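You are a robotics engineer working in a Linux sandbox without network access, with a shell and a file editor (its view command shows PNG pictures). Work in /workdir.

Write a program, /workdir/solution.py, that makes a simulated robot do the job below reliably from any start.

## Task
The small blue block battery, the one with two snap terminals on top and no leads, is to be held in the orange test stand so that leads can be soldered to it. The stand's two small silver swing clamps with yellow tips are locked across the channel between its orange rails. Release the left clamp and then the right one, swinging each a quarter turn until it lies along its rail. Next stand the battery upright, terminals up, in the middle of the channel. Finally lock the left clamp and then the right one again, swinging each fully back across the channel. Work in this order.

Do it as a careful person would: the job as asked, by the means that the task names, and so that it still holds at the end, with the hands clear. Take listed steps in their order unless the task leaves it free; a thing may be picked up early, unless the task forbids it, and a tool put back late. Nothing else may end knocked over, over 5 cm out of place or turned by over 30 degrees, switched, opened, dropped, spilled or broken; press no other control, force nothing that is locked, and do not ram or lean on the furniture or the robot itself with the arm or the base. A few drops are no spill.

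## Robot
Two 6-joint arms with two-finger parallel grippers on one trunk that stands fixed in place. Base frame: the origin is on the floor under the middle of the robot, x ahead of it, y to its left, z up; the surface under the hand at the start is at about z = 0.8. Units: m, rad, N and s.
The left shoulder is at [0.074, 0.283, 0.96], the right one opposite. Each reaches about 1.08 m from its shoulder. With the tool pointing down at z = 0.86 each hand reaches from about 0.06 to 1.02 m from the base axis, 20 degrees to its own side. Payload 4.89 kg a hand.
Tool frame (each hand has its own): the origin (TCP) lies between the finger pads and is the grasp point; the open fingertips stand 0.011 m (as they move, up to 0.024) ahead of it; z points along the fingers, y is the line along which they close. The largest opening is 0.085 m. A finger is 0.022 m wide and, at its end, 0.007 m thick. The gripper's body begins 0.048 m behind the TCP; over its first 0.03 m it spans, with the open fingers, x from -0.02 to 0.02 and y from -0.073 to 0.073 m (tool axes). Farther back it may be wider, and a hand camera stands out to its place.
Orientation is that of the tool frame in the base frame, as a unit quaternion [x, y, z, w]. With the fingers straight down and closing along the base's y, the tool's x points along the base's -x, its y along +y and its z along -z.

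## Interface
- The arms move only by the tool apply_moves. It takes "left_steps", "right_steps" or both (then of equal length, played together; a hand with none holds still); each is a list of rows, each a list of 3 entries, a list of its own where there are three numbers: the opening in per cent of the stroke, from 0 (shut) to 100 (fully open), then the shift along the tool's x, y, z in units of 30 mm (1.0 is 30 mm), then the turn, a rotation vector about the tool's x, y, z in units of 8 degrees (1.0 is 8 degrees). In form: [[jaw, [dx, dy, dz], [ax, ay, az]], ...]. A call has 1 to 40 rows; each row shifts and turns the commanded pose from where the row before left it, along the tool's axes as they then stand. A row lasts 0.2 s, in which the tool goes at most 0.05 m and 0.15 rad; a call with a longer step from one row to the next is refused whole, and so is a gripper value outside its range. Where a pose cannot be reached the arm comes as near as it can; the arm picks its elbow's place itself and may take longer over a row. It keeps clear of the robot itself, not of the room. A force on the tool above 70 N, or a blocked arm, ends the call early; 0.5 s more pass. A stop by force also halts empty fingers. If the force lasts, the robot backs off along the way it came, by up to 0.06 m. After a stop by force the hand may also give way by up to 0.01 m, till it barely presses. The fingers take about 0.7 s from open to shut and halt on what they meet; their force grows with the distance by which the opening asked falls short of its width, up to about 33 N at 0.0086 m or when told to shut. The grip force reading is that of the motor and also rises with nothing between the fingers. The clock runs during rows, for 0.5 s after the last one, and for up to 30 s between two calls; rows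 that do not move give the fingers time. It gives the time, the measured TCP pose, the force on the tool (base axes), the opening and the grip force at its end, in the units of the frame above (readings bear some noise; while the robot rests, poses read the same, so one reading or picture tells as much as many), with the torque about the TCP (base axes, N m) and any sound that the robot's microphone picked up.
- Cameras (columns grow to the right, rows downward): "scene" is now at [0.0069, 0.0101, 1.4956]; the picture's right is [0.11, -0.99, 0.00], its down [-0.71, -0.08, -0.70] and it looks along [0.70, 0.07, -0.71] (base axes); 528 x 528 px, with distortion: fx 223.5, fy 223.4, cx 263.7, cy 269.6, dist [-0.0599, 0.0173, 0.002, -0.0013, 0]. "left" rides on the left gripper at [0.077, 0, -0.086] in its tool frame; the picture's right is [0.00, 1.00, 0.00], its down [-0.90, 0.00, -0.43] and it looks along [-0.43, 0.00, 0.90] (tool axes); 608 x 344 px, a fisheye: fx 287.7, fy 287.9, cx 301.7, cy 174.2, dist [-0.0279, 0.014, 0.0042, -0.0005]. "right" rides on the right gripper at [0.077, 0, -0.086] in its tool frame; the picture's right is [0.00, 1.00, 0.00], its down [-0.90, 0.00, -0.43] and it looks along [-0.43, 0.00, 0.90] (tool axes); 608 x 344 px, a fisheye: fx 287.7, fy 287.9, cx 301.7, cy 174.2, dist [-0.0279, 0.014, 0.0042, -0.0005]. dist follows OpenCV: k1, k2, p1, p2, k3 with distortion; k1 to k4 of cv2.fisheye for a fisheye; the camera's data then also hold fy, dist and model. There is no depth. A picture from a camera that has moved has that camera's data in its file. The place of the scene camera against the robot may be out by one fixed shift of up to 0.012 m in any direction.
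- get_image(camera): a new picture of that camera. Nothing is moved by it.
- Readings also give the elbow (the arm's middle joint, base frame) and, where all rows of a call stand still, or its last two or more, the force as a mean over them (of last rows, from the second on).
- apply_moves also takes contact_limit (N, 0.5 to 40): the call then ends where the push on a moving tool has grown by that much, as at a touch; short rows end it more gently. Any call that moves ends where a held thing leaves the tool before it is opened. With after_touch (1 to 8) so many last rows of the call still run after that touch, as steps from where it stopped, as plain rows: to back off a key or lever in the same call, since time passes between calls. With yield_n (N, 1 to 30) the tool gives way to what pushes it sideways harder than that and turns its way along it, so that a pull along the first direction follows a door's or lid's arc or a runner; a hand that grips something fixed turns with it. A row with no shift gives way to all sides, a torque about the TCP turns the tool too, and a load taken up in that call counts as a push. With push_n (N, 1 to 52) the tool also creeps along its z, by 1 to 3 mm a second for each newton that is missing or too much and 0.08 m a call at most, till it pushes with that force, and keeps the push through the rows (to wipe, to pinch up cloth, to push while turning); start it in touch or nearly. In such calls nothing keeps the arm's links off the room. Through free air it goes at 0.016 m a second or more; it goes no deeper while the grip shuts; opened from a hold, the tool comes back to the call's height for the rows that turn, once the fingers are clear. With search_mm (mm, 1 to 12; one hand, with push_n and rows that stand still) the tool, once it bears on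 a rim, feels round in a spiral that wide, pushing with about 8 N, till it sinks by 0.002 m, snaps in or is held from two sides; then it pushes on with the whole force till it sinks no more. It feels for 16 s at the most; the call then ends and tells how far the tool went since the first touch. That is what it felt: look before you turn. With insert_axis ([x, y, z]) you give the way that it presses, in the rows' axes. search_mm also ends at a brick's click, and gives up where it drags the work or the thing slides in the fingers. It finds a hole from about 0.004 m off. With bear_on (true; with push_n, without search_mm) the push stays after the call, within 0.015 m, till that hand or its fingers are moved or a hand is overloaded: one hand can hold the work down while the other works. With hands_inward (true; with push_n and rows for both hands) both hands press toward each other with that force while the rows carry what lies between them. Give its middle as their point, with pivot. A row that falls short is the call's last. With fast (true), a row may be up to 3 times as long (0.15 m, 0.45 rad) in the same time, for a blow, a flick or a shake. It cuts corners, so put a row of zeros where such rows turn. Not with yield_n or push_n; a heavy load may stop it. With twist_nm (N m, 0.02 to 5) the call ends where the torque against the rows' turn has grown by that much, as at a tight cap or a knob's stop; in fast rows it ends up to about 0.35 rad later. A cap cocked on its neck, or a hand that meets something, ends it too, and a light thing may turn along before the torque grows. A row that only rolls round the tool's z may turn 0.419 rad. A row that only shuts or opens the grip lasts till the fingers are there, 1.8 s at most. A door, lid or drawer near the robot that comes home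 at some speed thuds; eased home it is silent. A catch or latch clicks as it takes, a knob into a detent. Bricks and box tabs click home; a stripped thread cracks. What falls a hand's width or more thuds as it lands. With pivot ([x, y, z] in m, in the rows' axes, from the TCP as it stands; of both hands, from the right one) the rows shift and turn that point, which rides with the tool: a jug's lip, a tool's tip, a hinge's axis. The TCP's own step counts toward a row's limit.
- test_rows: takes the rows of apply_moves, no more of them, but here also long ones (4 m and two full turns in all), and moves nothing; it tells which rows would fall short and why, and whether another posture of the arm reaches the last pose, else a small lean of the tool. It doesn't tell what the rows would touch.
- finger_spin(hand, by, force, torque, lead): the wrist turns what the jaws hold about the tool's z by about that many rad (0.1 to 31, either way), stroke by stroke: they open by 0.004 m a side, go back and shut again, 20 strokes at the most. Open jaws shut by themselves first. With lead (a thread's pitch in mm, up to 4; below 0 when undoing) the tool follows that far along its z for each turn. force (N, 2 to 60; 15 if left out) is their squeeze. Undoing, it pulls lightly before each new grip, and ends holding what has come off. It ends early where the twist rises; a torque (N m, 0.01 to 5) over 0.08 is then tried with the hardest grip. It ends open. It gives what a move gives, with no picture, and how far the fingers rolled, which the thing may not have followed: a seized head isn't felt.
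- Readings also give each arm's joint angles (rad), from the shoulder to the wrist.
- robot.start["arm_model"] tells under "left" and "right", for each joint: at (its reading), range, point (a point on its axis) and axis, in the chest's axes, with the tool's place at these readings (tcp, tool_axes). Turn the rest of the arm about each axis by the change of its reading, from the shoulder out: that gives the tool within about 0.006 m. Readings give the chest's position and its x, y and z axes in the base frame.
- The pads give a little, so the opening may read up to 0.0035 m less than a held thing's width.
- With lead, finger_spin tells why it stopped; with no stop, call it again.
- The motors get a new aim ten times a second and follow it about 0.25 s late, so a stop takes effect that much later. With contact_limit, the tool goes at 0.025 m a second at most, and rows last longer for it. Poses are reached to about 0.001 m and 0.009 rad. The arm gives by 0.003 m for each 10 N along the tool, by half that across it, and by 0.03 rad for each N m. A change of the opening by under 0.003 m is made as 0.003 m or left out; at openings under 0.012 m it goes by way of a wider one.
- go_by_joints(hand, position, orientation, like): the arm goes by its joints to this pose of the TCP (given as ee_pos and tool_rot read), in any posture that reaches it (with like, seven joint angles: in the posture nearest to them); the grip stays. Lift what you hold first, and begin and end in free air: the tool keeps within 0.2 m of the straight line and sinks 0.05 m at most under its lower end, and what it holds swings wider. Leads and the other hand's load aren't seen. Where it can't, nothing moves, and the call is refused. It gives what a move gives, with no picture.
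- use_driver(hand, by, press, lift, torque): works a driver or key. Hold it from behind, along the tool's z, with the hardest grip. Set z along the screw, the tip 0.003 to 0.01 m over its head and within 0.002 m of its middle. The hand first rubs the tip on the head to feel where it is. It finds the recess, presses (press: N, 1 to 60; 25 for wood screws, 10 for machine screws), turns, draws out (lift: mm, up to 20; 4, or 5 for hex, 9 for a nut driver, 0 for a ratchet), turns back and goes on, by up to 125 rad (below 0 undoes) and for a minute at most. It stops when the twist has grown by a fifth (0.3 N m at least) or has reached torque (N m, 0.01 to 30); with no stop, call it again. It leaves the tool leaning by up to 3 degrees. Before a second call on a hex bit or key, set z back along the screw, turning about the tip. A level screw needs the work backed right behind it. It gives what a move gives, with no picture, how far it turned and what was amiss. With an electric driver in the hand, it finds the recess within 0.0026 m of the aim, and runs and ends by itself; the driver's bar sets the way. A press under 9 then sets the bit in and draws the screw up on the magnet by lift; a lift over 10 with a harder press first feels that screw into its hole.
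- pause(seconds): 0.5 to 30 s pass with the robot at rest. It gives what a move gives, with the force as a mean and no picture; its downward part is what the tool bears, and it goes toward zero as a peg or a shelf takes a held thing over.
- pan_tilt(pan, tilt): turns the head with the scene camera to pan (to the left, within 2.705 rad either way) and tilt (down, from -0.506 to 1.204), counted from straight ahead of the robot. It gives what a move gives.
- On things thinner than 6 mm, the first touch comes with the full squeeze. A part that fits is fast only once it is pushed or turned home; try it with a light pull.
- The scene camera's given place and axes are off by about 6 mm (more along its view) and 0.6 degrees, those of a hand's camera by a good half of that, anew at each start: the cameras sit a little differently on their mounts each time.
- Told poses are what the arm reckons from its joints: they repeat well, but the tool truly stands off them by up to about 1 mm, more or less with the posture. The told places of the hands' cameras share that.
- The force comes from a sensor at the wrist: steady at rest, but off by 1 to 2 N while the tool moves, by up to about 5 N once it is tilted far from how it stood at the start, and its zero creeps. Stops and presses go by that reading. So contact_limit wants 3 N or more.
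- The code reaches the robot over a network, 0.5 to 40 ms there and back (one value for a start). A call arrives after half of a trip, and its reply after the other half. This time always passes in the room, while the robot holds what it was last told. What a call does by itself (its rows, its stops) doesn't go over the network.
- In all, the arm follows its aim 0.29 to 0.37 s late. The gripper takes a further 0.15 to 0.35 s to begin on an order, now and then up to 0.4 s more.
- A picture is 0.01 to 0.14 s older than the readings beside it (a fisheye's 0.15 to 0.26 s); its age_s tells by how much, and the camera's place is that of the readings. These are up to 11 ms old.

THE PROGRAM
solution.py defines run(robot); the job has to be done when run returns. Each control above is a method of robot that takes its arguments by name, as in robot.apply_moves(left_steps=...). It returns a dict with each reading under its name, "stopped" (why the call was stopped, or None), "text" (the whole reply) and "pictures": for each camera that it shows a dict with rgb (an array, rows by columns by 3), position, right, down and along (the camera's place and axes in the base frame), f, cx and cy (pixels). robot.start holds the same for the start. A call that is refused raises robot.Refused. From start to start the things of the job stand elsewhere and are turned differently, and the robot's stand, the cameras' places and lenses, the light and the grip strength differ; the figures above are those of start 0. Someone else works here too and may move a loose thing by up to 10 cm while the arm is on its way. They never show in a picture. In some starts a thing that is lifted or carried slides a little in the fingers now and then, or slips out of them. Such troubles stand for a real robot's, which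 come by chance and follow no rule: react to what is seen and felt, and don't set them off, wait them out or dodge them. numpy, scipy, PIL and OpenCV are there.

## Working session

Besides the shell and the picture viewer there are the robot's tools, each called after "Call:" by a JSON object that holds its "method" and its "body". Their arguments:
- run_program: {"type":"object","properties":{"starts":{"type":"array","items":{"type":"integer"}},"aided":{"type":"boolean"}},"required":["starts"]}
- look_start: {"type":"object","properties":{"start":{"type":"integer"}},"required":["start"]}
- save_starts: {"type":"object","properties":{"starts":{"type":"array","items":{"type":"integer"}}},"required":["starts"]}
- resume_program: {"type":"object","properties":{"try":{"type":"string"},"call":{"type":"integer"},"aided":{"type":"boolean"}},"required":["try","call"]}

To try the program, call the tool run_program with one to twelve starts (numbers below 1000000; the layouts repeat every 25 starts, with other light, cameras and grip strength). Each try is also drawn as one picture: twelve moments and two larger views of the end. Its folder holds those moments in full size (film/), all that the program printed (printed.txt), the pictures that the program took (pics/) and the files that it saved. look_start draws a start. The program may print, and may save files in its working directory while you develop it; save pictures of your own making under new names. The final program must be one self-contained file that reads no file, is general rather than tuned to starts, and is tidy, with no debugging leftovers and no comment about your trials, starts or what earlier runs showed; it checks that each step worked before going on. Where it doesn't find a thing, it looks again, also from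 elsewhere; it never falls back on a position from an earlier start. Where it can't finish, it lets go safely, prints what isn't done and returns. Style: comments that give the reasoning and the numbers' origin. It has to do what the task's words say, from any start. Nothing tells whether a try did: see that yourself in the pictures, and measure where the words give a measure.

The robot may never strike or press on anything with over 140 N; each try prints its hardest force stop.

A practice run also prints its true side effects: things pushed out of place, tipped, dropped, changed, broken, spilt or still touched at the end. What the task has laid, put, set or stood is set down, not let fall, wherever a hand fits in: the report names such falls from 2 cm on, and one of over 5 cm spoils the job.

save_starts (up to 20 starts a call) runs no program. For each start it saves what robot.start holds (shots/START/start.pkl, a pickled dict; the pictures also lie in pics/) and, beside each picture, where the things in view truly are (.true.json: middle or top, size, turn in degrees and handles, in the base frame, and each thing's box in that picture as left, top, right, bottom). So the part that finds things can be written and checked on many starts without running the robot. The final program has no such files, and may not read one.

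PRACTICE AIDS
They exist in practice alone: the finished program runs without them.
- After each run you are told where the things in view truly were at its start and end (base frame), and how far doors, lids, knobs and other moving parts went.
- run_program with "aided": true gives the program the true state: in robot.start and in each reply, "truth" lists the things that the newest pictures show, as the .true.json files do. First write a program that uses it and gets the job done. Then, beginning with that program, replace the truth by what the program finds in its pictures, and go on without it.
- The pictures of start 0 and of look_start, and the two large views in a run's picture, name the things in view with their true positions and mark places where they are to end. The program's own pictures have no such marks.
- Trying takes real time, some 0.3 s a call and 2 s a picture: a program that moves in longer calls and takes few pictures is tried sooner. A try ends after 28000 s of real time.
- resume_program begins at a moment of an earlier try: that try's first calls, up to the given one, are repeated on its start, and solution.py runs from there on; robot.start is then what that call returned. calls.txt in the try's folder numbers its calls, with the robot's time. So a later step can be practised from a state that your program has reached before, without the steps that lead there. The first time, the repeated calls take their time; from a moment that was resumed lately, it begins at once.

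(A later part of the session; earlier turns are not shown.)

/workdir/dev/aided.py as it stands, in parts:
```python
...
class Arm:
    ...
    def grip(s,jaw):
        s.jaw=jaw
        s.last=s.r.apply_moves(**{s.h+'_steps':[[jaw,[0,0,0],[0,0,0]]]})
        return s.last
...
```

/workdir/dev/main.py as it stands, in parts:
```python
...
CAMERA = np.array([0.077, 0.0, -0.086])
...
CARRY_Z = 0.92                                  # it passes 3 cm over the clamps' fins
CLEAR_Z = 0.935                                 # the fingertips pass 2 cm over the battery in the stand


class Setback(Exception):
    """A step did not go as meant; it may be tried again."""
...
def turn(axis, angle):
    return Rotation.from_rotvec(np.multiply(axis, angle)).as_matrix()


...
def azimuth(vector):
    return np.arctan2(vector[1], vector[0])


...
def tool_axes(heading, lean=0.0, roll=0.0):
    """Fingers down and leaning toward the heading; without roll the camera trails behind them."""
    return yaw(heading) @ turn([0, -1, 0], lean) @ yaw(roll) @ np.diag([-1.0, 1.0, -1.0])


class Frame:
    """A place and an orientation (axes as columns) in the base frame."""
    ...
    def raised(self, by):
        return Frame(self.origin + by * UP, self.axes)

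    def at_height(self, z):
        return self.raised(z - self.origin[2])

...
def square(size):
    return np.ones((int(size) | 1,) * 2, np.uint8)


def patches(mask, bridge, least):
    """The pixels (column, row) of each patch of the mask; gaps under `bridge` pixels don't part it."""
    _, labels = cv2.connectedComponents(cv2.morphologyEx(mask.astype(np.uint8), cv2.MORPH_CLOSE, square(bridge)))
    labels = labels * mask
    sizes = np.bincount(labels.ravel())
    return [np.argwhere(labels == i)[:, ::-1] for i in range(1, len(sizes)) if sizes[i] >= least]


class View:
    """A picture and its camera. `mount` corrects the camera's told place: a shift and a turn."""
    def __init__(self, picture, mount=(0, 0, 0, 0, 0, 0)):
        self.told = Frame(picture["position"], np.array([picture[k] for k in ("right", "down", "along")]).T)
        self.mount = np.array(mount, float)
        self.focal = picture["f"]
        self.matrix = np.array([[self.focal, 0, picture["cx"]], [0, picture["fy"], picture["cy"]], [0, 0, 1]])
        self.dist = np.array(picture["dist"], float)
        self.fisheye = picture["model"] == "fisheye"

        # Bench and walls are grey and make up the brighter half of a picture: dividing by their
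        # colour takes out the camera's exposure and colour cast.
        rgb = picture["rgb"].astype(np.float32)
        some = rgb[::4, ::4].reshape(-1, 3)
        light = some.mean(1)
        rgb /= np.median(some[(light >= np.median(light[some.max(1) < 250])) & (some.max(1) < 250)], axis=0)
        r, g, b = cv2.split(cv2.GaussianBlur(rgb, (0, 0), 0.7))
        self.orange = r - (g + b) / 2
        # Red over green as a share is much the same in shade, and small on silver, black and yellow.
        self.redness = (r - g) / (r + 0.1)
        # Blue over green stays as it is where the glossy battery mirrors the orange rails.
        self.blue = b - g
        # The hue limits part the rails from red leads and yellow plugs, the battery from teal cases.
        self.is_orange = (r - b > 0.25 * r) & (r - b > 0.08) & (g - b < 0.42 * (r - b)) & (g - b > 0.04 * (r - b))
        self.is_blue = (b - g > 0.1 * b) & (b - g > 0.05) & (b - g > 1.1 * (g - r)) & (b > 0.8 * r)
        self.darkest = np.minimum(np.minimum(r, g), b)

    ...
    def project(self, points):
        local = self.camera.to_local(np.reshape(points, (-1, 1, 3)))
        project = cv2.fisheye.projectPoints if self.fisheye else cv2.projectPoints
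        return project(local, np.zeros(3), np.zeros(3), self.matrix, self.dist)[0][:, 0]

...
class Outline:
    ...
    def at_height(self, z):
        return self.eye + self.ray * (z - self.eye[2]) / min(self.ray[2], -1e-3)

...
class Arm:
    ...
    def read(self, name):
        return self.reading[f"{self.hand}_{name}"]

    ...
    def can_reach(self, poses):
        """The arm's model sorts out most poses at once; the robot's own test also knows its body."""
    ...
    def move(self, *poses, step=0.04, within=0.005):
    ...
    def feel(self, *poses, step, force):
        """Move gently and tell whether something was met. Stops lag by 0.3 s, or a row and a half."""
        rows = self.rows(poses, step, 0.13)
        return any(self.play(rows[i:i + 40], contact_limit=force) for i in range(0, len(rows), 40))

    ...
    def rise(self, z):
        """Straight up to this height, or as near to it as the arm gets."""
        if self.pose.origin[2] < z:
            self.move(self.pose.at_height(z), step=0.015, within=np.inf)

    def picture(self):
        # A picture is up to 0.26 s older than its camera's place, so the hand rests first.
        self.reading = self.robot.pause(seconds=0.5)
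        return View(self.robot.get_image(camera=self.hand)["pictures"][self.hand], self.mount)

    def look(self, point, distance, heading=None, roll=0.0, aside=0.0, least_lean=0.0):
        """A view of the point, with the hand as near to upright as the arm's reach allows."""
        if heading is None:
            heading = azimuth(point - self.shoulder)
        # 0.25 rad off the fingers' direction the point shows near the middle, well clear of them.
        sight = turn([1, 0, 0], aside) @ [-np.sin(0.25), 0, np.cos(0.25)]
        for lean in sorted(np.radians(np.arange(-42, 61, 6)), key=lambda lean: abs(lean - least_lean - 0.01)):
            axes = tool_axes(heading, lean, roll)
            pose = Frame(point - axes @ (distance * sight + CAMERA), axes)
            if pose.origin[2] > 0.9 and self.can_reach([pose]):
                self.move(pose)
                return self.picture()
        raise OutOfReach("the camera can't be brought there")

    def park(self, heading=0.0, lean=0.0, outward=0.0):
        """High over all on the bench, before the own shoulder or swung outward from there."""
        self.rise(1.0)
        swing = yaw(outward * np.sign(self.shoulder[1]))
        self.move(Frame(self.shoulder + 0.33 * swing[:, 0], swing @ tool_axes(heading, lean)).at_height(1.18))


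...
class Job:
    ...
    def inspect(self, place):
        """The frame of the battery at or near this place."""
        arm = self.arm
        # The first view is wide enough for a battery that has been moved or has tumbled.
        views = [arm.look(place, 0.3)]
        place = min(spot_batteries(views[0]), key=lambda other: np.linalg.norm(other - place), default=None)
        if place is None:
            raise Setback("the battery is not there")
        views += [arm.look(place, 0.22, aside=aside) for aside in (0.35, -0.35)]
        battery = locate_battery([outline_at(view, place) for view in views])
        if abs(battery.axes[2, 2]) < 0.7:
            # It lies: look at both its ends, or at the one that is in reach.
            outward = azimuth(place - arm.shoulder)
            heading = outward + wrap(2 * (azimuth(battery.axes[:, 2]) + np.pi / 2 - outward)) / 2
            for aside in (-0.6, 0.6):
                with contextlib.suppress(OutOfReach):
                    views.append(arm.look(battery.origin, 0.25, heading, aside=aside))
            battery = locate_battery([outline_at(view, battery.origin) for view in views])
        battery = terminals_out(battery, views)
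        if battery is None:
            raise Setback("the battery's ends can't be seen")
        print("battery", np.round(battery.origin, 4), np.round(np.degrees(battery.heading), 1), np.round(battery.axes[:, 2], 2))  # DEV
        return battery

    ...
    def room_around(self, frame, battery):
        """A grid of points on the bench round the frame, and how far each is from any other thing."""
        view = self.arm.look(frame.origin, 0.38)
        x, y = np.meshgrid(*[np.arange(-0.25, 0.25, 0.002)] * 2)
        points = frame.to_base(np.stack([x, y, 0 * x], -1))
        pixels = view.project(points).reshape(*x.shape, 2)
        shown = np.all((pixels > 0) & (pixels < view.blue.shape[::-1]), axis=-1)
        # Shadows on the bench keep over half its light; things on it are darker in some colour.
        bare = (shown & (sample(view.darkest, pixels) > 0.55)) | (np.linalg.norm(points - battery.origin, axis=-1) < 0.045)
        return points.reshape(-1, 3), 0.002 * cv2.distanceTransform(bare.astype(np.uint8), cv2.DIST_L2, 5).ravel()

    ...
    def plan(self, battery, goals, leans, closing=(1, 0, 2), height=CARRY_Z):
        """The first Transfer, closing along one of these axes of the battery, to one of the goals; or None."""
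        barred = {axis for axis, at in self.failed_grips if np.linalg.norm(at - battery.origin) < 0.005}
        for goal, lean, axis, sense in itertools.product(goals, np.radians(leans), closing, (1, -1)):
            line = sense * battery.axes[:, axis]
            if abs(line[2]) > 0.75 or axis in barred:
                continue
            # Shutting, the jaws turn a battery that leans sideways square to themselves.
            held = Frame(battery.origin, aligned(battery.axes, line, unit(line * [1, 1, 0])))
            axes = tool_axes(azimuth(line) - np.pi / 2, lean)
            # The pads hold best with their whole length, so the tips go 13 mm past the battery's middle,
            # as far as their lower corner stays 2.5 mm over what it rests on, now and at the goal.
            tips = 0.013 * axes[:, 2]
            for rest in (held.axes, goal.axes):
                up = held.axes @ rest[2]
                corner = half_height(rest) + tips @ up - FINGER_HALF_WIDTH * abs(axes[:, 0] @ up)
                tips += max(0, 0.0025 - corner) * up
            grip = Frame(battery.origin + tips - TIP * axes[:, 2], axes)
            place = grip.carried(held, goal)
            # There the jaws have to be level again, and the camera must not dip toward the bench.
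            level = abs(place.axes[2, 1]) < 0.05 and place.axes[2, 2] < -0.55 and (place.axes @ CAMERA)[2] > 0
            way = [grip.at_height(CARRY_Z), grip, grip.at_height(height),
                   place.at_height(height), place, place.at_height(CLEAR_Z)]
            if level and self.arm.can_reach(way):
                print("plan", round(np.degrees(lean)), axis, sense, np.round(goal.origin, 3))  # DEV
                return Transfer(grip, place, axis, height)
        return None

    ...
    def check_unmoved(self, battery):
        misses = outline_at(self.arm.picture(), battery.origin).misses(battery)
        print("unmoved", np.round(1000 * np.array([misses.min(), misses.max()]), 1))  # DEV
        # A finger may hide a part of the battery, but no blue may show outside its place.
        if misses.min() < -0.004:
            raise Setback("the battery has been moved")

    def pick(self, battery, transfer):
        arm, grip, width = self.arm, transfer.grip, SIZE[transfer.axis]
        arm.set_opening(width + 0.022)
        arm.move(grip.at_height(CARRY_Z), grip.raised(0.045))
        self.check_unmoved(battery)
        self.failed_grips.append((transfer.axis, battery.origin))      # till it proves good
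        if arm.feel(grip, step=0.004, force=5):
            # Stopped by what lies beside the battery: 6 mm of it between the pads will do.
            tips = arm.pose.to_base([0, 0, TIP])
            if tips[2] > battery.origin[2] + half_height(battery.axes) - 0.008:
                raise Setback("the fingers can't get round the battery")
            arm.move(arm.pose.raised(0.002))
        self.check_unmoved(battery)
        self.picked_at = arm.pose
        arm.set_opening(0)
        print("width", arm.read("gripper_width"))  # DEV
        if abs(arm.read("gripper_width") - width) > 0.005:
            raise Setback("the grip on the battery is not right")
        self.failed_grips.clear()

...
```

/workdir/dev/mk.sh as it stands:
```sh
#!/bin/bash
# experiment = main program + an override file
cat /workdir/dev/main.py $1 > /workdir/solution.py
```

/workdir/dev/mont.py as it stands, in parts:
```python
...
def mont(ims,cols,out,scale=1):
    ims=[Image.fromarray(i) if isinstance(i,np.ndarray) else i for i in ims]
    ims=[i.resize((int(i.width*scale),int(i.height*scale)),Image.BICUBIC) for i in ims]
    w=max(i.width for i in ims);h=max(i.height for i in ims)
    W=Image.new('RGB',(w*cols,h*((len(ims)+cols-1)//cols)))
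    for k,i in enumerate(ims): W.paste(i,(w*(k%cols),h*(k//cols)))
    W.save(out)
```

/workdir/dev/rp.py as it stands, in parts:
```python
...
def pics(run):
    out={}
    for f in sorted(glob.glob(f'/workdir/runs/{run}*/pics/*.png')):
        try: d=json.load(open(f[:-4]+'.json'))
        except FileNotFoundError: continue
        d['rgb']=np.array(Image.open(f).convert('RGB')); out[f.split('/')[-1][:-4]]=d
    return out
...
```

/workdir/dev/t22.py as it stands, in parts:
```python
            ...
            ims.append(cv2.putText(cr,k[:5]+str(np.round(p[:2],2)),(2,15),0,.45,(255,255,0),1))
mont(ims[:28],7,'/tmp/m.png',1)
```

Call:
{"method": "run_program", "body": {"starts": [8,11,13,3], "aided": true}}

```text
start 8: the program ran to its end; ended at 262 s after 228 calls; force stops 0; side effects: none; picture: runs/020_start8/film.png
truly, at the start (base frame, m): right stand clamp middle [0.991, 0.068, 0.848], turned to 90.0 degrees (shut 0.0, open 90.0); block battery middle [0.744, -0.087, 0.824], turned 75.0 degrees; test stand channel top [0.98, 0.09, 0.84], turned -90.0 degrees; servo horn middle [0.801, 0.276, 0.84], turned to -31.0 degrees (shut -60.0, open 60.0); servo middle [0.795, 0.27, 0.819], turned -90.0 degrees; first motor bell middle [0.843, -0.192, 0.815], turned to -0.0 degrees (shut 0.0, open 360.0); tester power key middle [0.797, 0.036, 0.823], slid to -0.0 (shut 0.0, open 0.002); motor lead middle [0.849, -0.168, 0.809]; servo lead middle [0.803, 0.196, 0.801]; motor lead middle [0.854, -0.171, 0.812]; motor lead middle [0.858, -0.18, 0.814]; first brushless motor middle [0.863, -0.19, 0.817], turned -85.0 degrees; second motor bell middle [0.848, -0.256, 0.815], turned to -0.5 degrees (shut 0.0, open 360.0); third motor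 phase a bullet plug middle [0.8, -0.335, 0.803], turned 82.0 degrees; third motor phase b bullet plug middle [0.804, -0.351, 0.805], turned 93.0 degrees; second brushless motor middle [0.867, -0.25, 0.816], turned -71.0 degrees
truly, at the end (base frame, m): block battery middle [0.79, -0.172, 0.809], turned -102.0 degrees; test stand channel top [0.98, 0.09, 0.84], turned -90.0 degrees
truly, parts that move: right stand clamp turns from 0 (shut) to 90 (open) degrees: 90 at the start, -0 to 90 on the way, -0 at the end; servo horn turns from -60 (shut) to 60 (open) degrees: -31 at the start, -31 to -31 on the way, -31 at the end; first motor bell turns from 0 (shut) to 360 (open) degrees: -0 at the start, -0.2 to -0 on the way, -0.2 at the end; tester power key slides from 0 (shut) to 2 (open) mm: -0 at the start, -0 to -0 on the way, -0 at the end; second motor bell turns from 0 (shut) to 360 (open) degrees: -0.5 at the start, -0.5 to -0.5 on the way, -0.5 at the end; supply power key slides from 0 (shut) to 2 (open) mm: -0 at the start, -0 to -0 on the way, -0 at the end; tachometer power key slides from 0 (shut) to 2 (open) mm: -0 at the start, -0 to -0 on the way, -0 at the end; throttle knob turns from 0 (shut) to 240 (open) degrees: 0 at the start, 0 to 0 on the way, 0 at the end
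stand left [0.9795 0.0891 0.8413] 0.0
Done: stand.
swing left 24 True 13.7 88
Done: l.
swing right 27 True 9.1 90
Done: r.
ends [np.False_, np.True_] [0.93 0.25]
battery [ 0.7441 -0.0882  0.8244] 74.4 [ 0. -0.  1.]
plan 0 1 1 [ 0.801 -0.037  0.89 ]
unmoved [-0.7  0.6]
unmoved [-0.8  0.3]
width 0.0178
=== dropped near [ 0.801 -0.037  0.811]
ends [np.False_, np.True_] [0.83 0.32]
battery [ 0.7925 -0.1729  0.8105] 78.2 [-0.98  0.2   0.  ]
room 0.043544196
spot [ 0.734 -0.068  0.8  ] 0.09987598 0.8322643937868353
plan -50 0 -1 [ 0.734 -0.068  0.823]
plan -50 0 -1 [ 0.734 -0.068  0.823]
plan -15 0 -1 [ 0.734 -0.068  0.809]
unmoved [-4.8  0.9]
Setback (place): the battery has been moved.
ends [np.False_, np.True_] [0.84 0.21]
battery [ 0.7925 -0.173   0.8102] 78.6 [-0.98  0.2   0.  ]
room 0.043544196
spot [ 0.732 -0.069  0.8  ] 0.10026978 0.8316788945169491
plan -50 0 -1 [ 0.732 -0.069  0.823]
plan -50 0 -1 [ 0.732 -0.069  0.823]
plan -15 0 -1 [ 0.732 -0.069  0.809]
unmoved [-4.3  1. ]
Setback (place): the battery has been moved.
ends [np.False_, np.True_] [0.8  0.17]
battery [ 0.7923 -0.1729  0.8104] 78.4 [-0.98  0.2   0.  ]
room 0.043544196
spot [ 0.731 -0.071  0.8  ] 0.10026978 0.8310977956922404
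plan -50 0 -1 [ 0.731 -0.071  0.823]
plan -50 0 -1 [ 0.731 -0.071  0.823]
plan -15 0 -1 [ 0.731 -0.071  0.809]
unmoved [-4.6  0.7]
Setback (place): the battery has been moved.
ends [np.True_, np.False_] [0.3  0.84]
battery [ 0.7925 -0.1729  0.8101] -101.7 [-0.98  0.2   0.  ]
room 0.043544196
spot [ 0.735 -0.07   0.8  ] 0.10026978 0.834176305007093
plan -50 0 1 [ 0.735 -0.07   0.823]
plan -50 0 1 [ 0.735 -0.07   0.823]
plan -15 0 1 [ 0.735 -0.07   0.809]
unmoved [-4.6  1.3]
Setback (place): the battery has been moved.
ends [np.False_, np.True_] [0.81 0.23]
battery [ 0.7923 -0.1729  0.8104] 78.4 [-0.98  0.2   0.  ]
room 0.043544196
spot [ 0.732 -0.072  0.8  ] 0.10026978 0.8330123844664132
plan -50 0 -1 [ 0.732 -0.072  0.823]
plan -50 0 -1 [ 0.732 -0.072  0.823]
plan -15 0 -1 [ 0.732 -0.072  0.809]
unmoved [-4.8  0.8]
Setback (place): the battery has been moved.

start 11: the program ran to its end; ended at 555 s after 474 calls; force stops 0; side effects: none; picture: runs/020_start11/film.png
truly, at the start (base frame, m): left stand clamp middle [0.669, 0.011, 0.848], turned to 90.0 degrees (shut 0.0, open 90.0); right stand clamp middle [0.691, -0.032, 0.848], turned to 90.0 degrees (shut 0.0, open 90.0); block battery middle [0.215, -0.028, 0.824], turned -128.0 degrees; test stand channel top [0.68, -0.01, 0.84], turned -90.0 degrees; servo horn middle [0.501, 0.176, 0.84], turned to -31.0 degrees (shut -60.0, open 60.0); voltage knob middle [0.693, 0.188, 0.864], turned to 0.0 degrees (shut 0.0, open 240.0); servo middle [0.495, 0.17, 0.819], turned -90.0 degrees; supply power key middle [0.698, 0.247, 0.876], slid to -0.0 (shut 0.0, open 0.002); supply lead middle [0.601, 0.106, 0.805]; servo lead middle [0.503, 0.096, 0.801]; supply lead middle [0.607,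 0.093, 0.805]; supply output key middle [0.698, 0.247, 0.845], slid to -0.0 (shut 0.0, open 0.002); motor lead middle [0.558, -0.28, 0.814]; motor lead middle [0.554, -0.271, 0.812]; first motor bell middle [0.543, -0.291, 0.815], turned to -0.0 degrees (shut 0.0, open 360.0); first brushless motor middle [0.563, -0.29, 0.817], turned -85.0 degrees
truly, at the end (base frame, m): left stand clamp middle [0.659, 0.022, 0.848], turned to -0.0 degrees (shut 0.0, open 90.0); right stand clamp middle [0.701, -0.042, 0.848], turned to -0.0 degrees (shut 0.0, open 90.0); block battery middle [0.68, -0.009, 0.864], turned 0.0 degrees; test stand channel top [0.68, -0.01, 0.84], turned -90.0 degrees; third propeller nut middle [0.513, -0.416, 0.813], turned -85.0 degrees; fourth propeller nut middle [0.52, -0.442, 0.814], turned -112.0 degrees; fifth propeller nut middle [0.511, -0.494, 0.814], turned -102.0 degrees; fourth propeller washer middle [0.529, -0.446, 0.814], turned -111.0 degrees; third motor phase b bullet plug middle [0.504, -0.451, 0.805], turned 93.0 degrees; second propeller nut middle [0.52, -0.366, 0.813], turned -71.0 degrees; third motor phase a bullet plug middle [0.5, -0.435, 0.803], turned 82.0 degrees; fifth propeller washer middle [0.516, -0.495, 0.814], turned -102.0 degrees; second propeller washer middle [0.524, -0.364, 0.813], turned -72.0 degrees; third motor bell middle [0.541, -0.414, 0.815], turned to -0.0 degrees (shut 0.0, open 360.0); fourth motor bell middle [0.551, -0.454, 0.814], turned to 0.1 degrees (shut 0.0, open 360.0); third brushless motor middle [0.56, -0.412, 0.816], turned -85.0 degrees
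truly, parts that move: left stand clamp turns from 0 (shut) to 90 (open) degrees: 90 at the start, -0 to 90 on the way, -0 at the end; right stand clamp turns from 0 (shut) to 90 (open) degrees: 90 at the start, -0 to 90 on the way, -0 at the end; servo horn turns from -60 (shut) to 60 (open) degrees: -31 at the start, -31 to -31 on the way, -31 at the end; voltage knob turns from 0 (shut) to 240 (open) degrees: 0 at the start, 0 to 0 on the way, 0 at the end; supply power key slides from 0 (shut) to 2 (open) mm: -0 at the start, -0 to -0 on the way, -0 at the end; supply output key slides from 0 (shut) to 2 (open) mm: -0 at the start, -0 to -0 on the way, -0 at the end; first motor bell turns from 0 (shut) to 360 (open) degrees: -0 at the start, -0.2 to -0 on the way, -0.2 at the end; tester power key slides from 0 (shut) to 2 (open) mm: -0 at the start, -0 to -0 on the way, -0 at the end
-50 0 -1 [0.367 0.036 0.823]
plan -50 0 -1 [0.367 0.036 0.823]
plan -50 0 -1 [0.367 0.036 0.823]
plan -50 0 -1 [0.367 0.036 0.823]
plan -50 0 -1 [0.367 0.036 0.823]
plan -50 0 -1 [0.367 0.036 0.823]
plan -50 0 -1 [0.367 0.036 0.823]
plan -50 0 -1 [0.367 0.036 0.823]
plan 0 0 1 [0.367 0.036 0.809]
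unmoved [-0.8  2.2]
unmoved [-1.2  0.1]
width 0.0264
touch True [0.5 0.7 3. ] [-0.8, 0.5, 0.8]
ends [np.True_, np.True_] [0.3  0.93]
battery [0.3685 0.0385 0.8085] 146.8 [0.55 0.84 0.  ]
room 0.11587599
plan -50 0 1 [0.368 0.038 0.823]
unmoved [-0.6  1.4]
unmoved [-0.6  1.1]
width 0.0264
touch True [-0.2 -0.2  0.9] [-1.7, 2.4, 0.1]
ends [np.True_, np.False_] [0.2  0.68]
battery [0.3682 0.039  0.8227] 147.3 [ 0. -0.  1.]
plan 0 1 1 [ 0.68  -0.01   0.862]
unmoved [-0.6  0.4]
unmoved [-0.8  0.4]
width 0.0175
touch True [ 0.5 -0.5  0.9] [-0.4, -0.2, 0.6]
centre [1.6 0.  0. ] 0.33
ends [np.True_, np.False_] [0.29 0.88]
battery [ 0.6819 -0.0095  0.8624] 1.4 [ 0. -0.  1.]
Done: place.
ends [np.True_, np.False_] [0.3  0.92]
battery [ 0.682  -0.0094  0.8627] 2.1 [ 0. -0.  1.]
plan 0 1 1 [ 0.357 -0.017  0.89 ]
unmoved [-1.4  0.7]
unmoved [-1.4  0.7]
width 0.0175
=== dropped near [ 0.357 -0.017  0.826]
ends [np.True_, np.True_] [0.88 0.55]
battery [ 0.5433 -0.2236  0.814 ] 80.2 [-0.99  0.17  0.  ]
room 0.042344194
spot [0.367 0.036 0.8  ] 0.1015752 0.5500631091939528
plan -50 0 -1 [0.367 0.036 0.823]
plan -50 0 -1 [0.367 0.036 0.823]
plan -50 0 -1 [0.367 0.036 0.823]
plan -50 0 -1 [0.367 0.036 0.823]
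plan -50 0 -1 [0.367 0.036 0.823]
plan -50 0 -1 [0.367 0.036 0.823]
plan -50 0 -1 [0.367 0.036 0.823]
plan -50 0 -1 [0.367 0.036 0.823]
plan -50 0 -1 [0.367 0.036 0.823]
plan -50 0 -1 [0.367 0.036 0.823]
plan -50 0 -1 [0.367 0.036 0.823]
plan -50 0 -1 [0.367 0.036 0.823]
plan 0 0 1 [0.367 0.036 0.809]
unmoved [-0.9  2.2]
unmoved [-1.7  0.3]
width 0.0264
touch True [1.  0.8 3.5] [-1.0, 0.2, 1.0]
ends [np.True_, np.True_] [0.26 0.89]
battery [0.3681 0.0382 0.8087] -34.4 [0.56 0.83 0.  ]
room 0.11626979
plan -50 0 -1 [0.368 0.038 0.823]
unmoved [-0.2  1.2]
unmoved [-0.4  1.4]
width 0.0264
touch True [-0.3 -0.2  0.9] [-1.8, 2.0, 0.4]
ends [np.True_, np.False_] [0.21 0.68]
battery [0.3679 0.0386 0.8225] -33.9 [ 0. -0.  1.]
plan 0 1 1 [ 0.68  -0.01   0.862]
unmoved [-0.6  0.4]
unmoved [-1.2  0.3]
width 0.0175
touch True [ 0.2 -0.1  0.9] [-1.6, 0.3, 1.1]
centre [0.5 0.7 0. ] 0.25
ends [np.True_, np.False_] [0.26 0.85]
battery [ 0.681  -0.0087  0.8628] -179.6 [ 0. -0.  1.]
Done: place.

start 13: the program ran to its end; ended at 640 s after 547 calls; force stops 2, the hardest at 70 N; side effects: none; picture: runs/020_start13/film.png
truly, at the start (base frame, m): left stand clamp middle [0.769, 0.111, 0.848], turned to 90.0 degrees (shut 0.0, open 90.0); block battery middle [0.521, 0.175, 0.824], turned -26.0 degrees; test stand channel top [0.78, 0.09, 0.84], turned -90.0 degrees; servo horn middle [0.601, 0.276, 0.84], turned to -31.0 degrees (shut -60.0, open 60.0); servo middle [0.595, 0.27, 0.819], turned -90.0 degrees; servo lead middle [0.603, 0.196, 0.801]; servo plug middle [0.59, 0.133, 0.801], turned 180.0 degrees; supply lead middle [0.701, 0.206, 0.805]; supply power key middle [0.798, 0.347, 0.876], slid to -0.0 (shut 0.0, open 0.002); supply lead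 middle [0.707, 0.193, 0.805]; voltage knob middle [0.793, 0.288, 0.864], turned to 0.0 degrees (shut 0.0, open 240.0); throttle knob middle [0.617, 0.073, 0.829], turned to 0.0 degrees (shut 0.0, open 240.0); first motor bell middle [0.643, -0.191, 0.815], turned to -0.0 degrees (shut 0.0, open 360.0); supply output key middle [0.798, 0.347, 0.845], slid to -0.0 (shut 0.0, open 0.002); first brushless motor middle [0.663, -0.19, 0.817], turned -85.0 degrees; second motor bell middle [0.648, -0.256, 0.815], turned to -0.5 degrees (shut 0.0, open 360.0)
truly, at the end (base frame, m): left stand clamp middle [0.759, 0.122, 0.848], turned to -0.0 degrees (shut 0.0, open 90.0); right stand clamp middle [0.801, 0.058, 0.848], turned to -0.0 degrees (shut 0.0, open 90.0); block battery middle [0.781, 0.089, 0.864], turned 180.0 degrees; test stand channel top [0.78, 0.09, 0.84], turned -90.0 degrees; servo horn middle [0.601, 0.276, 0.84], turned to -31.0 degrees (shut -60.0, open 60.0); servo middle [0.595, 0.27, 0.819], turned -90.0 degrees
truly, parts that move: left stand clamp turns from 0 (shut) to 90 (open) degrees: 90 at the start, -0 to 90 on the way, -0 at the end; servo horn turns from -60 (shut) to 60 (open) degrees: -31 at the start, -31 to -31 on the way, -31 at the end; supply power key slides from 0 (shut) to 2 (open) mm: -0 at the start, -0 to -0 on the way, -0 at the end; voltage knob turns from 0 (shut) to 240 (open) degrees: 0 at the start, 0 to 0 on the way, 0 at the end; throttle knob turns from 0 (shut) to 240 (open) degrees: 0 at the start, 0 to 0 on the way, 0 at the end; first motor bell turns from 0 (shut) to 360 (open) degrees: -0 at the start, -0 to -0 on the way, -0 at the end; supply output key slides from 0 (shut) to 2 (open) mm: -0 at the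 start, -0 to -0 on the way, -0 at the end; second motor bell turns from 0 (shut) to 360 (open) degrees: -0.5 at the start, -0.5 to -0.5 on the way, -0.5 at the end
.34 0.93]
battery [0.4808 0.0315 0.8136] 133.5 [ 0.72 -0.69 -0.  ]
room 0.102000006
plan -50 1 1 [0.481 0.031 0.823]
unmoved [-0.9  1.4]
unmoved [-1.2  1.9]
width 0.0176
touch True [-0.6  0.5  1.4] [0.6, -0.3, -0.1]
ends [np.False_, np.True_] [0.9  0.27]
battery [0.4807 0.0305 0.8235] 135.7 [ 0. -0.  1.]
plan 0 1 1 [0.781 0.089 0.863]
unmoved [-0.7  0.8]
unmoved [-0.9  1. ]
width 0.0176
touch True [ 0.7 -0.5  4.7] [-0.3, -0.1, 0.5]
centre [ 2.2 -1.9  0. ] 0.39
touch True [-0.3  0.4  0.1] [0.1, 0.0, 0.1]
centre [-0.2  0.6  0. ] 0.45
ends [np.True_, np.False_] [0.08 0.87]
battery [0.7804 0.0896 0.8635] -0.4 [ 0. -0.  1.]
Done: place.
ends [np.True_, np.False_] [0.14 0.9 ]
battery [0.7802 0.0898 0.8638] -0.3 [ 0. -0.  1.]
plan 0 1 1 [0.699 0.118 0.89 ]
unmoved [-1.   0.5]
unmoved [-1.3  0.4]
width 0.0176
=== dropped mid [0.699 0.118 0.815]
Looking for the battery: stopped in row 5 (left hand): the force on the tool passed its limit at 70 N (the readings are from after the stop); the commanded pose is now the measured one.
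Looking for the battery: stopped in row 5 (left hand): the force on the tool passed its limit at 70 N (the readings are from after the stop); the commanded pose is now the measured one.
ends [np.True_, np.True_] [0.91 0.41]
battery [0.7278 0.1893 0.8099] 41.9 [-0.67  0.74  0.  ]
room 0.043937996
spot [0.48  0.034 0.8  ] 0.10026979 0.5705022789269606
plan -50 0 -1 [0.48  0.034 0.823]
plan -50 0 -1 [0.48  0.034 0.823]
plan -50 0 -1 [0.48  0.034 0.823]
plan -50 0 -1 [0.48  0.034 0.823]
plan -50 0 -1 [0.48  0.034 0.823]
plan -50 0 -1 [0.48  0.034 0.823]
plan -50 0 -1 [0.48  0.034 0.823]
plan -50 0 -1 [0.48  0.034 0.823]
plan -50 0 -1 [0.48  0.034 0.823]
plan -50 0 -1 [0.48  0.034 0.823]
plan -50 0 -1 [0.48  0.034 0.823]
plan -50 0 -1 [0.48  0.034 0.823]
plan 0 0 1 [0.48  0.034 0.809]
unmoved [-1.1  0.5]
unmoved [-1.3  0.5]
width 0.0264
touch True [0.3 0.5 3.4] [-0.2, 0.4, 0.3]
ends [np.True_, np.True_] [0.31 0.94]
battery [0.4833 0.0331 0.8093] 47.1 [ 0.73 -0.68 -0.  ]
room 0.1
plan -50 0 1 [0.483 0.033 0.823]
unmoved [-1.9  1.3]
unmoved [-1.7  0.9]
width 0.0264
touch True [0.1 1.2 1.3] [-0.7, 0.4, -0.4]
ends [np.True_, np.False_] [0.27 0.61]
battery [0.4846 0.0336 0.8235] 47.5 [ 0. -0.  1.]
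plan 0 1 1 [0.781 0.089 0.863]
unmoved [-0.7  0.3]
unmoved [-0.8  0.5]
width 0.0176
touch True [ 0.3 -0.7  2.8] [0.0, 0.2, 0.3]
centre [ 1.7 -1.2  0. ] 0.36
ends [np.False_, np.True_] [0.9  0.09]
battery [0.7826 0.088  0.8638] 0.3 [ 0. -0.  1.]
Done: place.

start 3: the program ran to its end; ended at 660 s after 532 calls; force stops 0; side effects: none; picture: runs/020_start3/film.png
truly, at the start (base frame, m): left stand clamp middle [0.411, -1.17, 0.848], turned to 90.0 degrees (shut 0.0, open 90.0); right stand clamp middle [0.368, -1.191, 0.848], turned to 90.0 degrees (shut 0.0, open 90.0); block battery middle [0.156, -0.795, 0.824], turned -13.0 degrees; test stand channel top [0.39, -1.18, 0.84], turned 180.0 degrees; first motor bell middle [0.108, -1.044, 0.815], turned to -0.0 degrees (shut 0.0, open 360.0); second propeller washer middle [0.035, -1.024, 0.813], turned -162.0 degrees; motor lead middle [0.132, -1.049, 0.809]; tester power key middle [0.336, -0.997, 0.823], slid to -0.0 (shut 0.0, open 0.002); motor lead middle [0.129, -1.054, 0.812]; motor lead middle [0.12, -1.058, 0.814]; first brushless motor middle [0.11, -1.063, 0.817], turned -175.0 degrees; second motor bell middle [0.043, -1.048, 0.815], turned to -0.5 degrees (shut 0.0, open 360.0); third propeller nut middle [-0.017, -1.013, 0.813], turned -175.0 degrees; third propeller washer middle [-0.016, -1.021, 0.813], turned -173.0 degrees; second brushless motor middle [0.05, -1.067, 0.816], turned -161.0 degrees; third motor phase a bullet plug middle [-0.035, -1.0, 0.803], turned -8.0 degrees
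truly, at the end (base frame, m): left stand clamp middle [0.422, -1.159, 0.848], turned to -0.0 degrees (shut 0.0, open 90.0); right stand clamp middle [0.357, -1.201, 0.848], turned to -0.0 degrees (shut 0.0, open 90.0); block battery middle [0.39, -1.178, 0.864], turned 90.0 degrees; test stand channel top [0.39, -1.18, 0.84], turned 180.0 degrees
truly, parts that move: left stand clamp turns from 0 (shut) to 90 (open) degrees: 90 at the start, -0 to 90 on the way, -0 at the end; right stand clamp turns from 0 (shut) to 90 (open) degrees: 90 at the start, -0 to 90 on the way, -0 at the end; first motor bell turns from 0 (shut) to 360 (open) degrees: -0 at the start, -0 to -0 on the way, -0 at the end; tester power key slides from 0 (shut) to 2 (open) mm: -0 at the start, -0 to -0 on the way, -0 at the end; second motor bell turns from 0 (shut) to 360 (open) degrees: -0.5 at the start, -0.5 to -0.5 on the way, -0.5 at the end; tachometer power key slides from 0 (shut) to 2 (open) mm: -0 at the start, -0 to -0 on the way, -0 at the end; throttle knob turns from 0 (shut) to 240 (open) degrees: 0 at the start, 0 to 0 on the way, 0 at the end; servo horn turns from -60 (shut) to 60 (open) degrees: -31 at the start, -31 to -31 on the way, -31 at the end
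 0.215 -0.948  0.823]
plan -50 0 1 [ 0.215 -0.948  0.823]
plan 0 0 1 [ 0.215 -0.948  0.809]
unmoved [-1.1  1.1]
unmoved [-0.9  1. ]
width 0.0262
touch True [-0.5 -1.   0.5] [-0.2, 0.3, 0.2]
ends [np.True_, np.True_] [0.37 0.93]
battery [ 0.2135 -0.9492  0.8093] 16.4 [ 0.28 -0.96 -0.  ]
room 0.098694585
plan -50 0 1 [ 0.214 -0.949  0.823]
unmoved [-0.4  0.8]
unmoved [-0.7  0.5]
width 0.0262
touch True [-0.2  0.8 -0.6] [-0.5, 1.4, 0.6]
ends [np.True_, np.False_] [0.24 0.65]
battery [ 0.2129 -0.9485  0.8228] 16.2 [ 0. -0.  1.]
plan 0 1 1 [ 0.389 -1.18   0.862]
unmoved [-0.8  0.4]
unmoved [-1.1  0.7]
width 0.0175
touch True [-0.2 -0.5  2.3] [0.1, 0.1, -0.1]
centre [ 2.3 -2.1  0. ] 0.44
touch True [-0.2 -0.2  0. ] [0.1, 0.2, 0.5]
centre [ 0.4 -0.2  0. ] 0.45
ends [np.True_, np.False_] [0.08 0.9 ]
battery [ 0.3883 -1.1793  0.8635] 89.7 [ 0. -0.  1.]
Done: place.
ends [np.True_, np.False_] [0.09 0.9 ]
battery [ 0.3883 -1.1795  0.8634] 89.4 [ 0. -0.  1.]
plan 0 1 1 [ 0.364 -1.146  0.89 ]
unmoved [-0.5  0.7]
unmoved [-0.7  0.7]
width 0.0175
=== dropped stand [ 0.364 -1.146  0.854]
ends [np.True_, np.True_] [0.37 0.92]
battery [ 0.2753 -1.1228  0.8086] 70.7 [ 0.94 -0.33 -0.  ]
room 0.0447876
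spot [ 0.215 -0.948  0.8  ] 0.100756586 0.5499320167483328
plan -50 0 1 [ 0.215 -0.948  0.823]
plan -50 0 1 [ 0.215 -0.948  0.823]
plan -50 0 1 [ 0.215 -0.948  0.823]
plan -50 0 1 [ 0.215 -0.948  0.823]
plan -50 0 1 [ 0.215 -0.948  0.823]
plan -50 0 1 [ 0.215 -0.948  0.823]
plan -50 0 1 [ 0.215 -0.948  0.823]
plan -50 0 1 [ 0.215 -0.948  0.823]
plan -50 0 1 [ 0.215 -0.948  0.823]
plan -50 0 1 [ 0.215 -0.948  0.823]
plan -50 0 1 [ 0.215 -0.948  0.823]
plan -50 0 1 [ 0.215 -0.948  0.823]
plan 0 0 1 [ 0.215 -0.948  0.809]
unmoved [-1.1  0.5]
unmoved [-1.3  0.5]
width 0.0269
touch True [ 0.2 -0.3  2. ] [0.0, 0.1, -0.3]
ends [np.True_, np.True_] [0.35 0.93]
battery [ 0.2143 -0.9497  0.8091] 16.6 [ 0.29 -0.96 -0.  ]
room 0.098694585
plan -50 0 1 [ 0.214 -0.95   0.823]
unmoved [-0.2  0.5]
unmoved [-0.6  0.6]
width 0.0262
touch True [ 0.   0.2 -0.4] [-0.6, 0.6, 0.2]
ends [np.True_, np.False_] [0.22 0.67]
battery [ 0.2131 -0.9497  0.8229] 16.7 [ 0. -0.  1.]
plan 0 1 1 [ 0.389 -1.18   0.862]
unmoved [-0.8  0.5]
unmoved [-0.7  0.3]
width 0.0175
touch True [-0.4 -0.5  7.1] [0.2, 0.3, 1.0]
centre [ 2.3 -1.5  0. ] 0.53
touch True [0.2 0.7 0. ] [-0.1, 0.0, 0.1]
centre [-0.7  0.3  0. ] 0.53
ends [np.True_, np.False_] [0.03 0.9 ]
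battery [ 0.3887 -1.1781  0.8636] 90.0 [ 0. -0.  1.]
Done: place.
```

```bash
cd /workdir/dev; python - <<'E'
from main import *; from rp import pics; from mont import mont
ims=[]
P=pics('020_start8'); ks=list(P)
for k in ks[-7:-1]+ks[-1:]: ims.append(cv2.putText(P[k]['rgb'].copy(),k,(5,20),0,.7,(255,255,0),2))
im=P[ks[-1]]['rgb']; v=View(P[ks[-1]]); u=v.project(np.array([.7923,-.1729,.8104]))[0].astype(int)
c=im[max(u[1]-57,0):u[1]+57,u[0]-101:u[0]+101]; ims.append(cv2.resize(c,(608,344)))
c=(255*v.is_blue[max(u[1]-57,0):u[1]+57,u[0]-101:u[0]+101]).astype(np.uint8); ims.append(cv2.resize(np.dstack([c]*3),(608,344)))
P=pics('020_start13'); ks=list(P)
for k in ks:
    p=P[k]['position']
    if 'left' in k and p[2]<1.05 and p[0]>.6 and p[1]>.19 and int(k[:3])>380 and len(ims)<12: ims.append(cv2.putText(P[k]['rgb'].copy(),k,(5,20),0,.7,(255,255,0),2))
mont(ims,3,'/tmp/m.png',.75)
E
```

```text
(no output)
```

View /tmp/m.png

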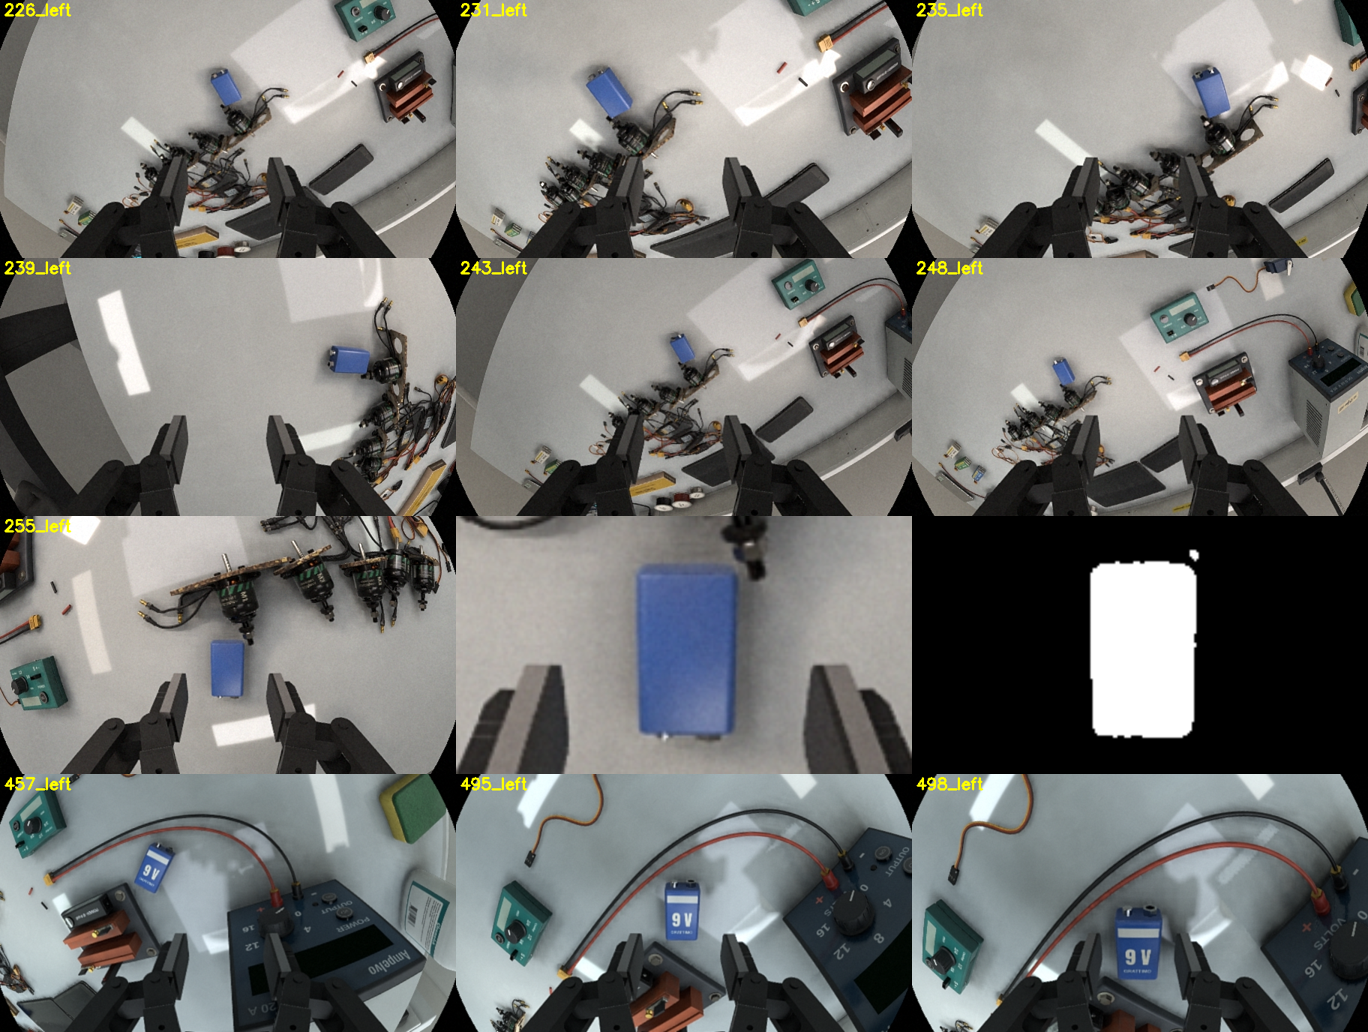

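```bash
cd /workdir/dev; python - <<'E'
s=open('main.py').read()
def rep(a,b,new):
    global s
    i=s.index(a); j=s.index(b,i)
    s=s[:i]+new+s[j:]
def sub(a,b):
    global s
    assert s.count(a)==1,(a,s.count(a))
    s=s.replace(a,b)
rep("def patches(mask","    labels = labels * mask",'''def patches(mask, bridge, least):
    """The pixels (column, row) of each patch of the mask; gaps under `bridge` pixels don't part it."""
    # Specks go first: bright metal beside a thing mirrors its colour.
    _, labels = cv2.connectedComponents(mask.astype(np.uint8))
    mask = mask & (np.bincount(labels.ravel())[labels] > least / 6)
    _, labels = cv2.connectedComponents(cv2.morphologyEx(mask.astype(np.uint8), cv2.MORPH_CLOSE, square(bridge)))
''')
sub('''CLEAR_Z = 0.935                                 # the fingertips pass 2 cm over the battery in the stand
''','''CLEAR_Z = 0.935                                 # the fingertips pass 2 cm over the battery in the stand
SAFE_Z = 0.99                                   # they pass over the 15 cm high power supply beside it
''')
rep("    def look(self","                self.move(pose)\n                return self.picture()",'''    def look(self, point, distance, heading=None, roll=0.0, aside=0.0, least_lean=0.0, lowest=0.9):
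        """A view of the point, with the hand as near to upright as the arm's reach allows.

        The camera stays farther off than `distance` where the TCP would else come under `lowest`.
        """
        if heading is None:
            heading = azimuth(point - self.shoulder)
        # 0.25 rad off the fingers' direction the point shows near the middle, well clear of them.
        sight = turn([1, 0, 0], aside) @ [-np.sin(0.25), 0, np.cos(0.25)]
        for lean in sorted(np.radians(np.arange(-42, 55, 6)), key=lambda lean: abs(lean - least_lean - 0.01)):
            axes = tool_axes(heading, lean, roll)
            needed = (point[2] - axes[2] @ CAMERA - lowest) / (axes[2] @ sight)
            pose = Frame(point - axes @ (max(distance, needed) * sight + CAMERA), axes)
            if self.can_reach([pose]):
''')
sub("views = [arm.look(place, 0.3)]","views = [arm.look(place, 0.32, lowest=SAFE_Z)]")
sub("arm.look(place, 0.22, aside=aside)","arm.look(place, 0.22, aside=aside, lowest=SAFE_Z)")
sub("arm.look(battery.origin, 0.25, heading, aside=aside)","arm.look(battery.origin, 0.25, heading, aside=aside, lowest=SAFE_Z)")
sub("self.arm.look(frame.origin, 0.38)","self.arm.look(frame.origin, 0.38, lowest=SAFE_Z)")
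sub("way = [grip.at_height(CARRY_Z), grip,","way = [grip.at_height(SAFE_Z), grip,")
sub('''        arm.move(grip.at_height(CARRY_Z), grip.raised(0.045))
        self.check_unmoved(battery)
        self.failed_grips.append((transfer.axis, battery.origin))      # till it proves good
''','''        arm.move(grip.at_height(SAFE_Z))
        self.failed_grips.append((transfer.axis, battery.origin))      # till it proves good
        if arm.feel(grip.raised(0.05), step=0.005, force=5):
            raise Setback("something is in the hand's way")
        self.check_unmoved(battery)
''')
sub("misses.min() < -0.004","misses.min() < -0.005")
sub("        self.rise(1.0)\n","        self.rise(SAFE_Z)\n")
open('main.py','w').write(s)
E
grep -n "CLEAR_Z\|def let_go" -A0 main.py
```

```text
49:CLEAR_Z = 0.935                                 # the fingertips pass 2 cm over the battery in the stand
--
842:                   place.at_height(height), place, place.at_height(CLEAR_Z)]
--
952:    def let_go(self):
--
954:        self.arm.rise(CLEAR_Z)
--
993:        arm.rise(CLEAR_Z)
```

```bash
cd /workdir/dev; python - <<'E'
s=open('main.py').read()
s=s.replace('''CLEAR_Z = 0.935                                 # the fingertips pass 2 cm over the battery in the stand
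SAFE_Z = 0.99                                   # they pass over the 15 cm high power supply beside it
''','''SAFE_Z = 0.99                                   # the fingertips pass over the 15 cm high power supply
''').replace("CLEAR_Z","SAFE_Z")
open('main.py','w').write(s)
E
./mk.sh; python -c "import main"
```

```text
(no output)
```

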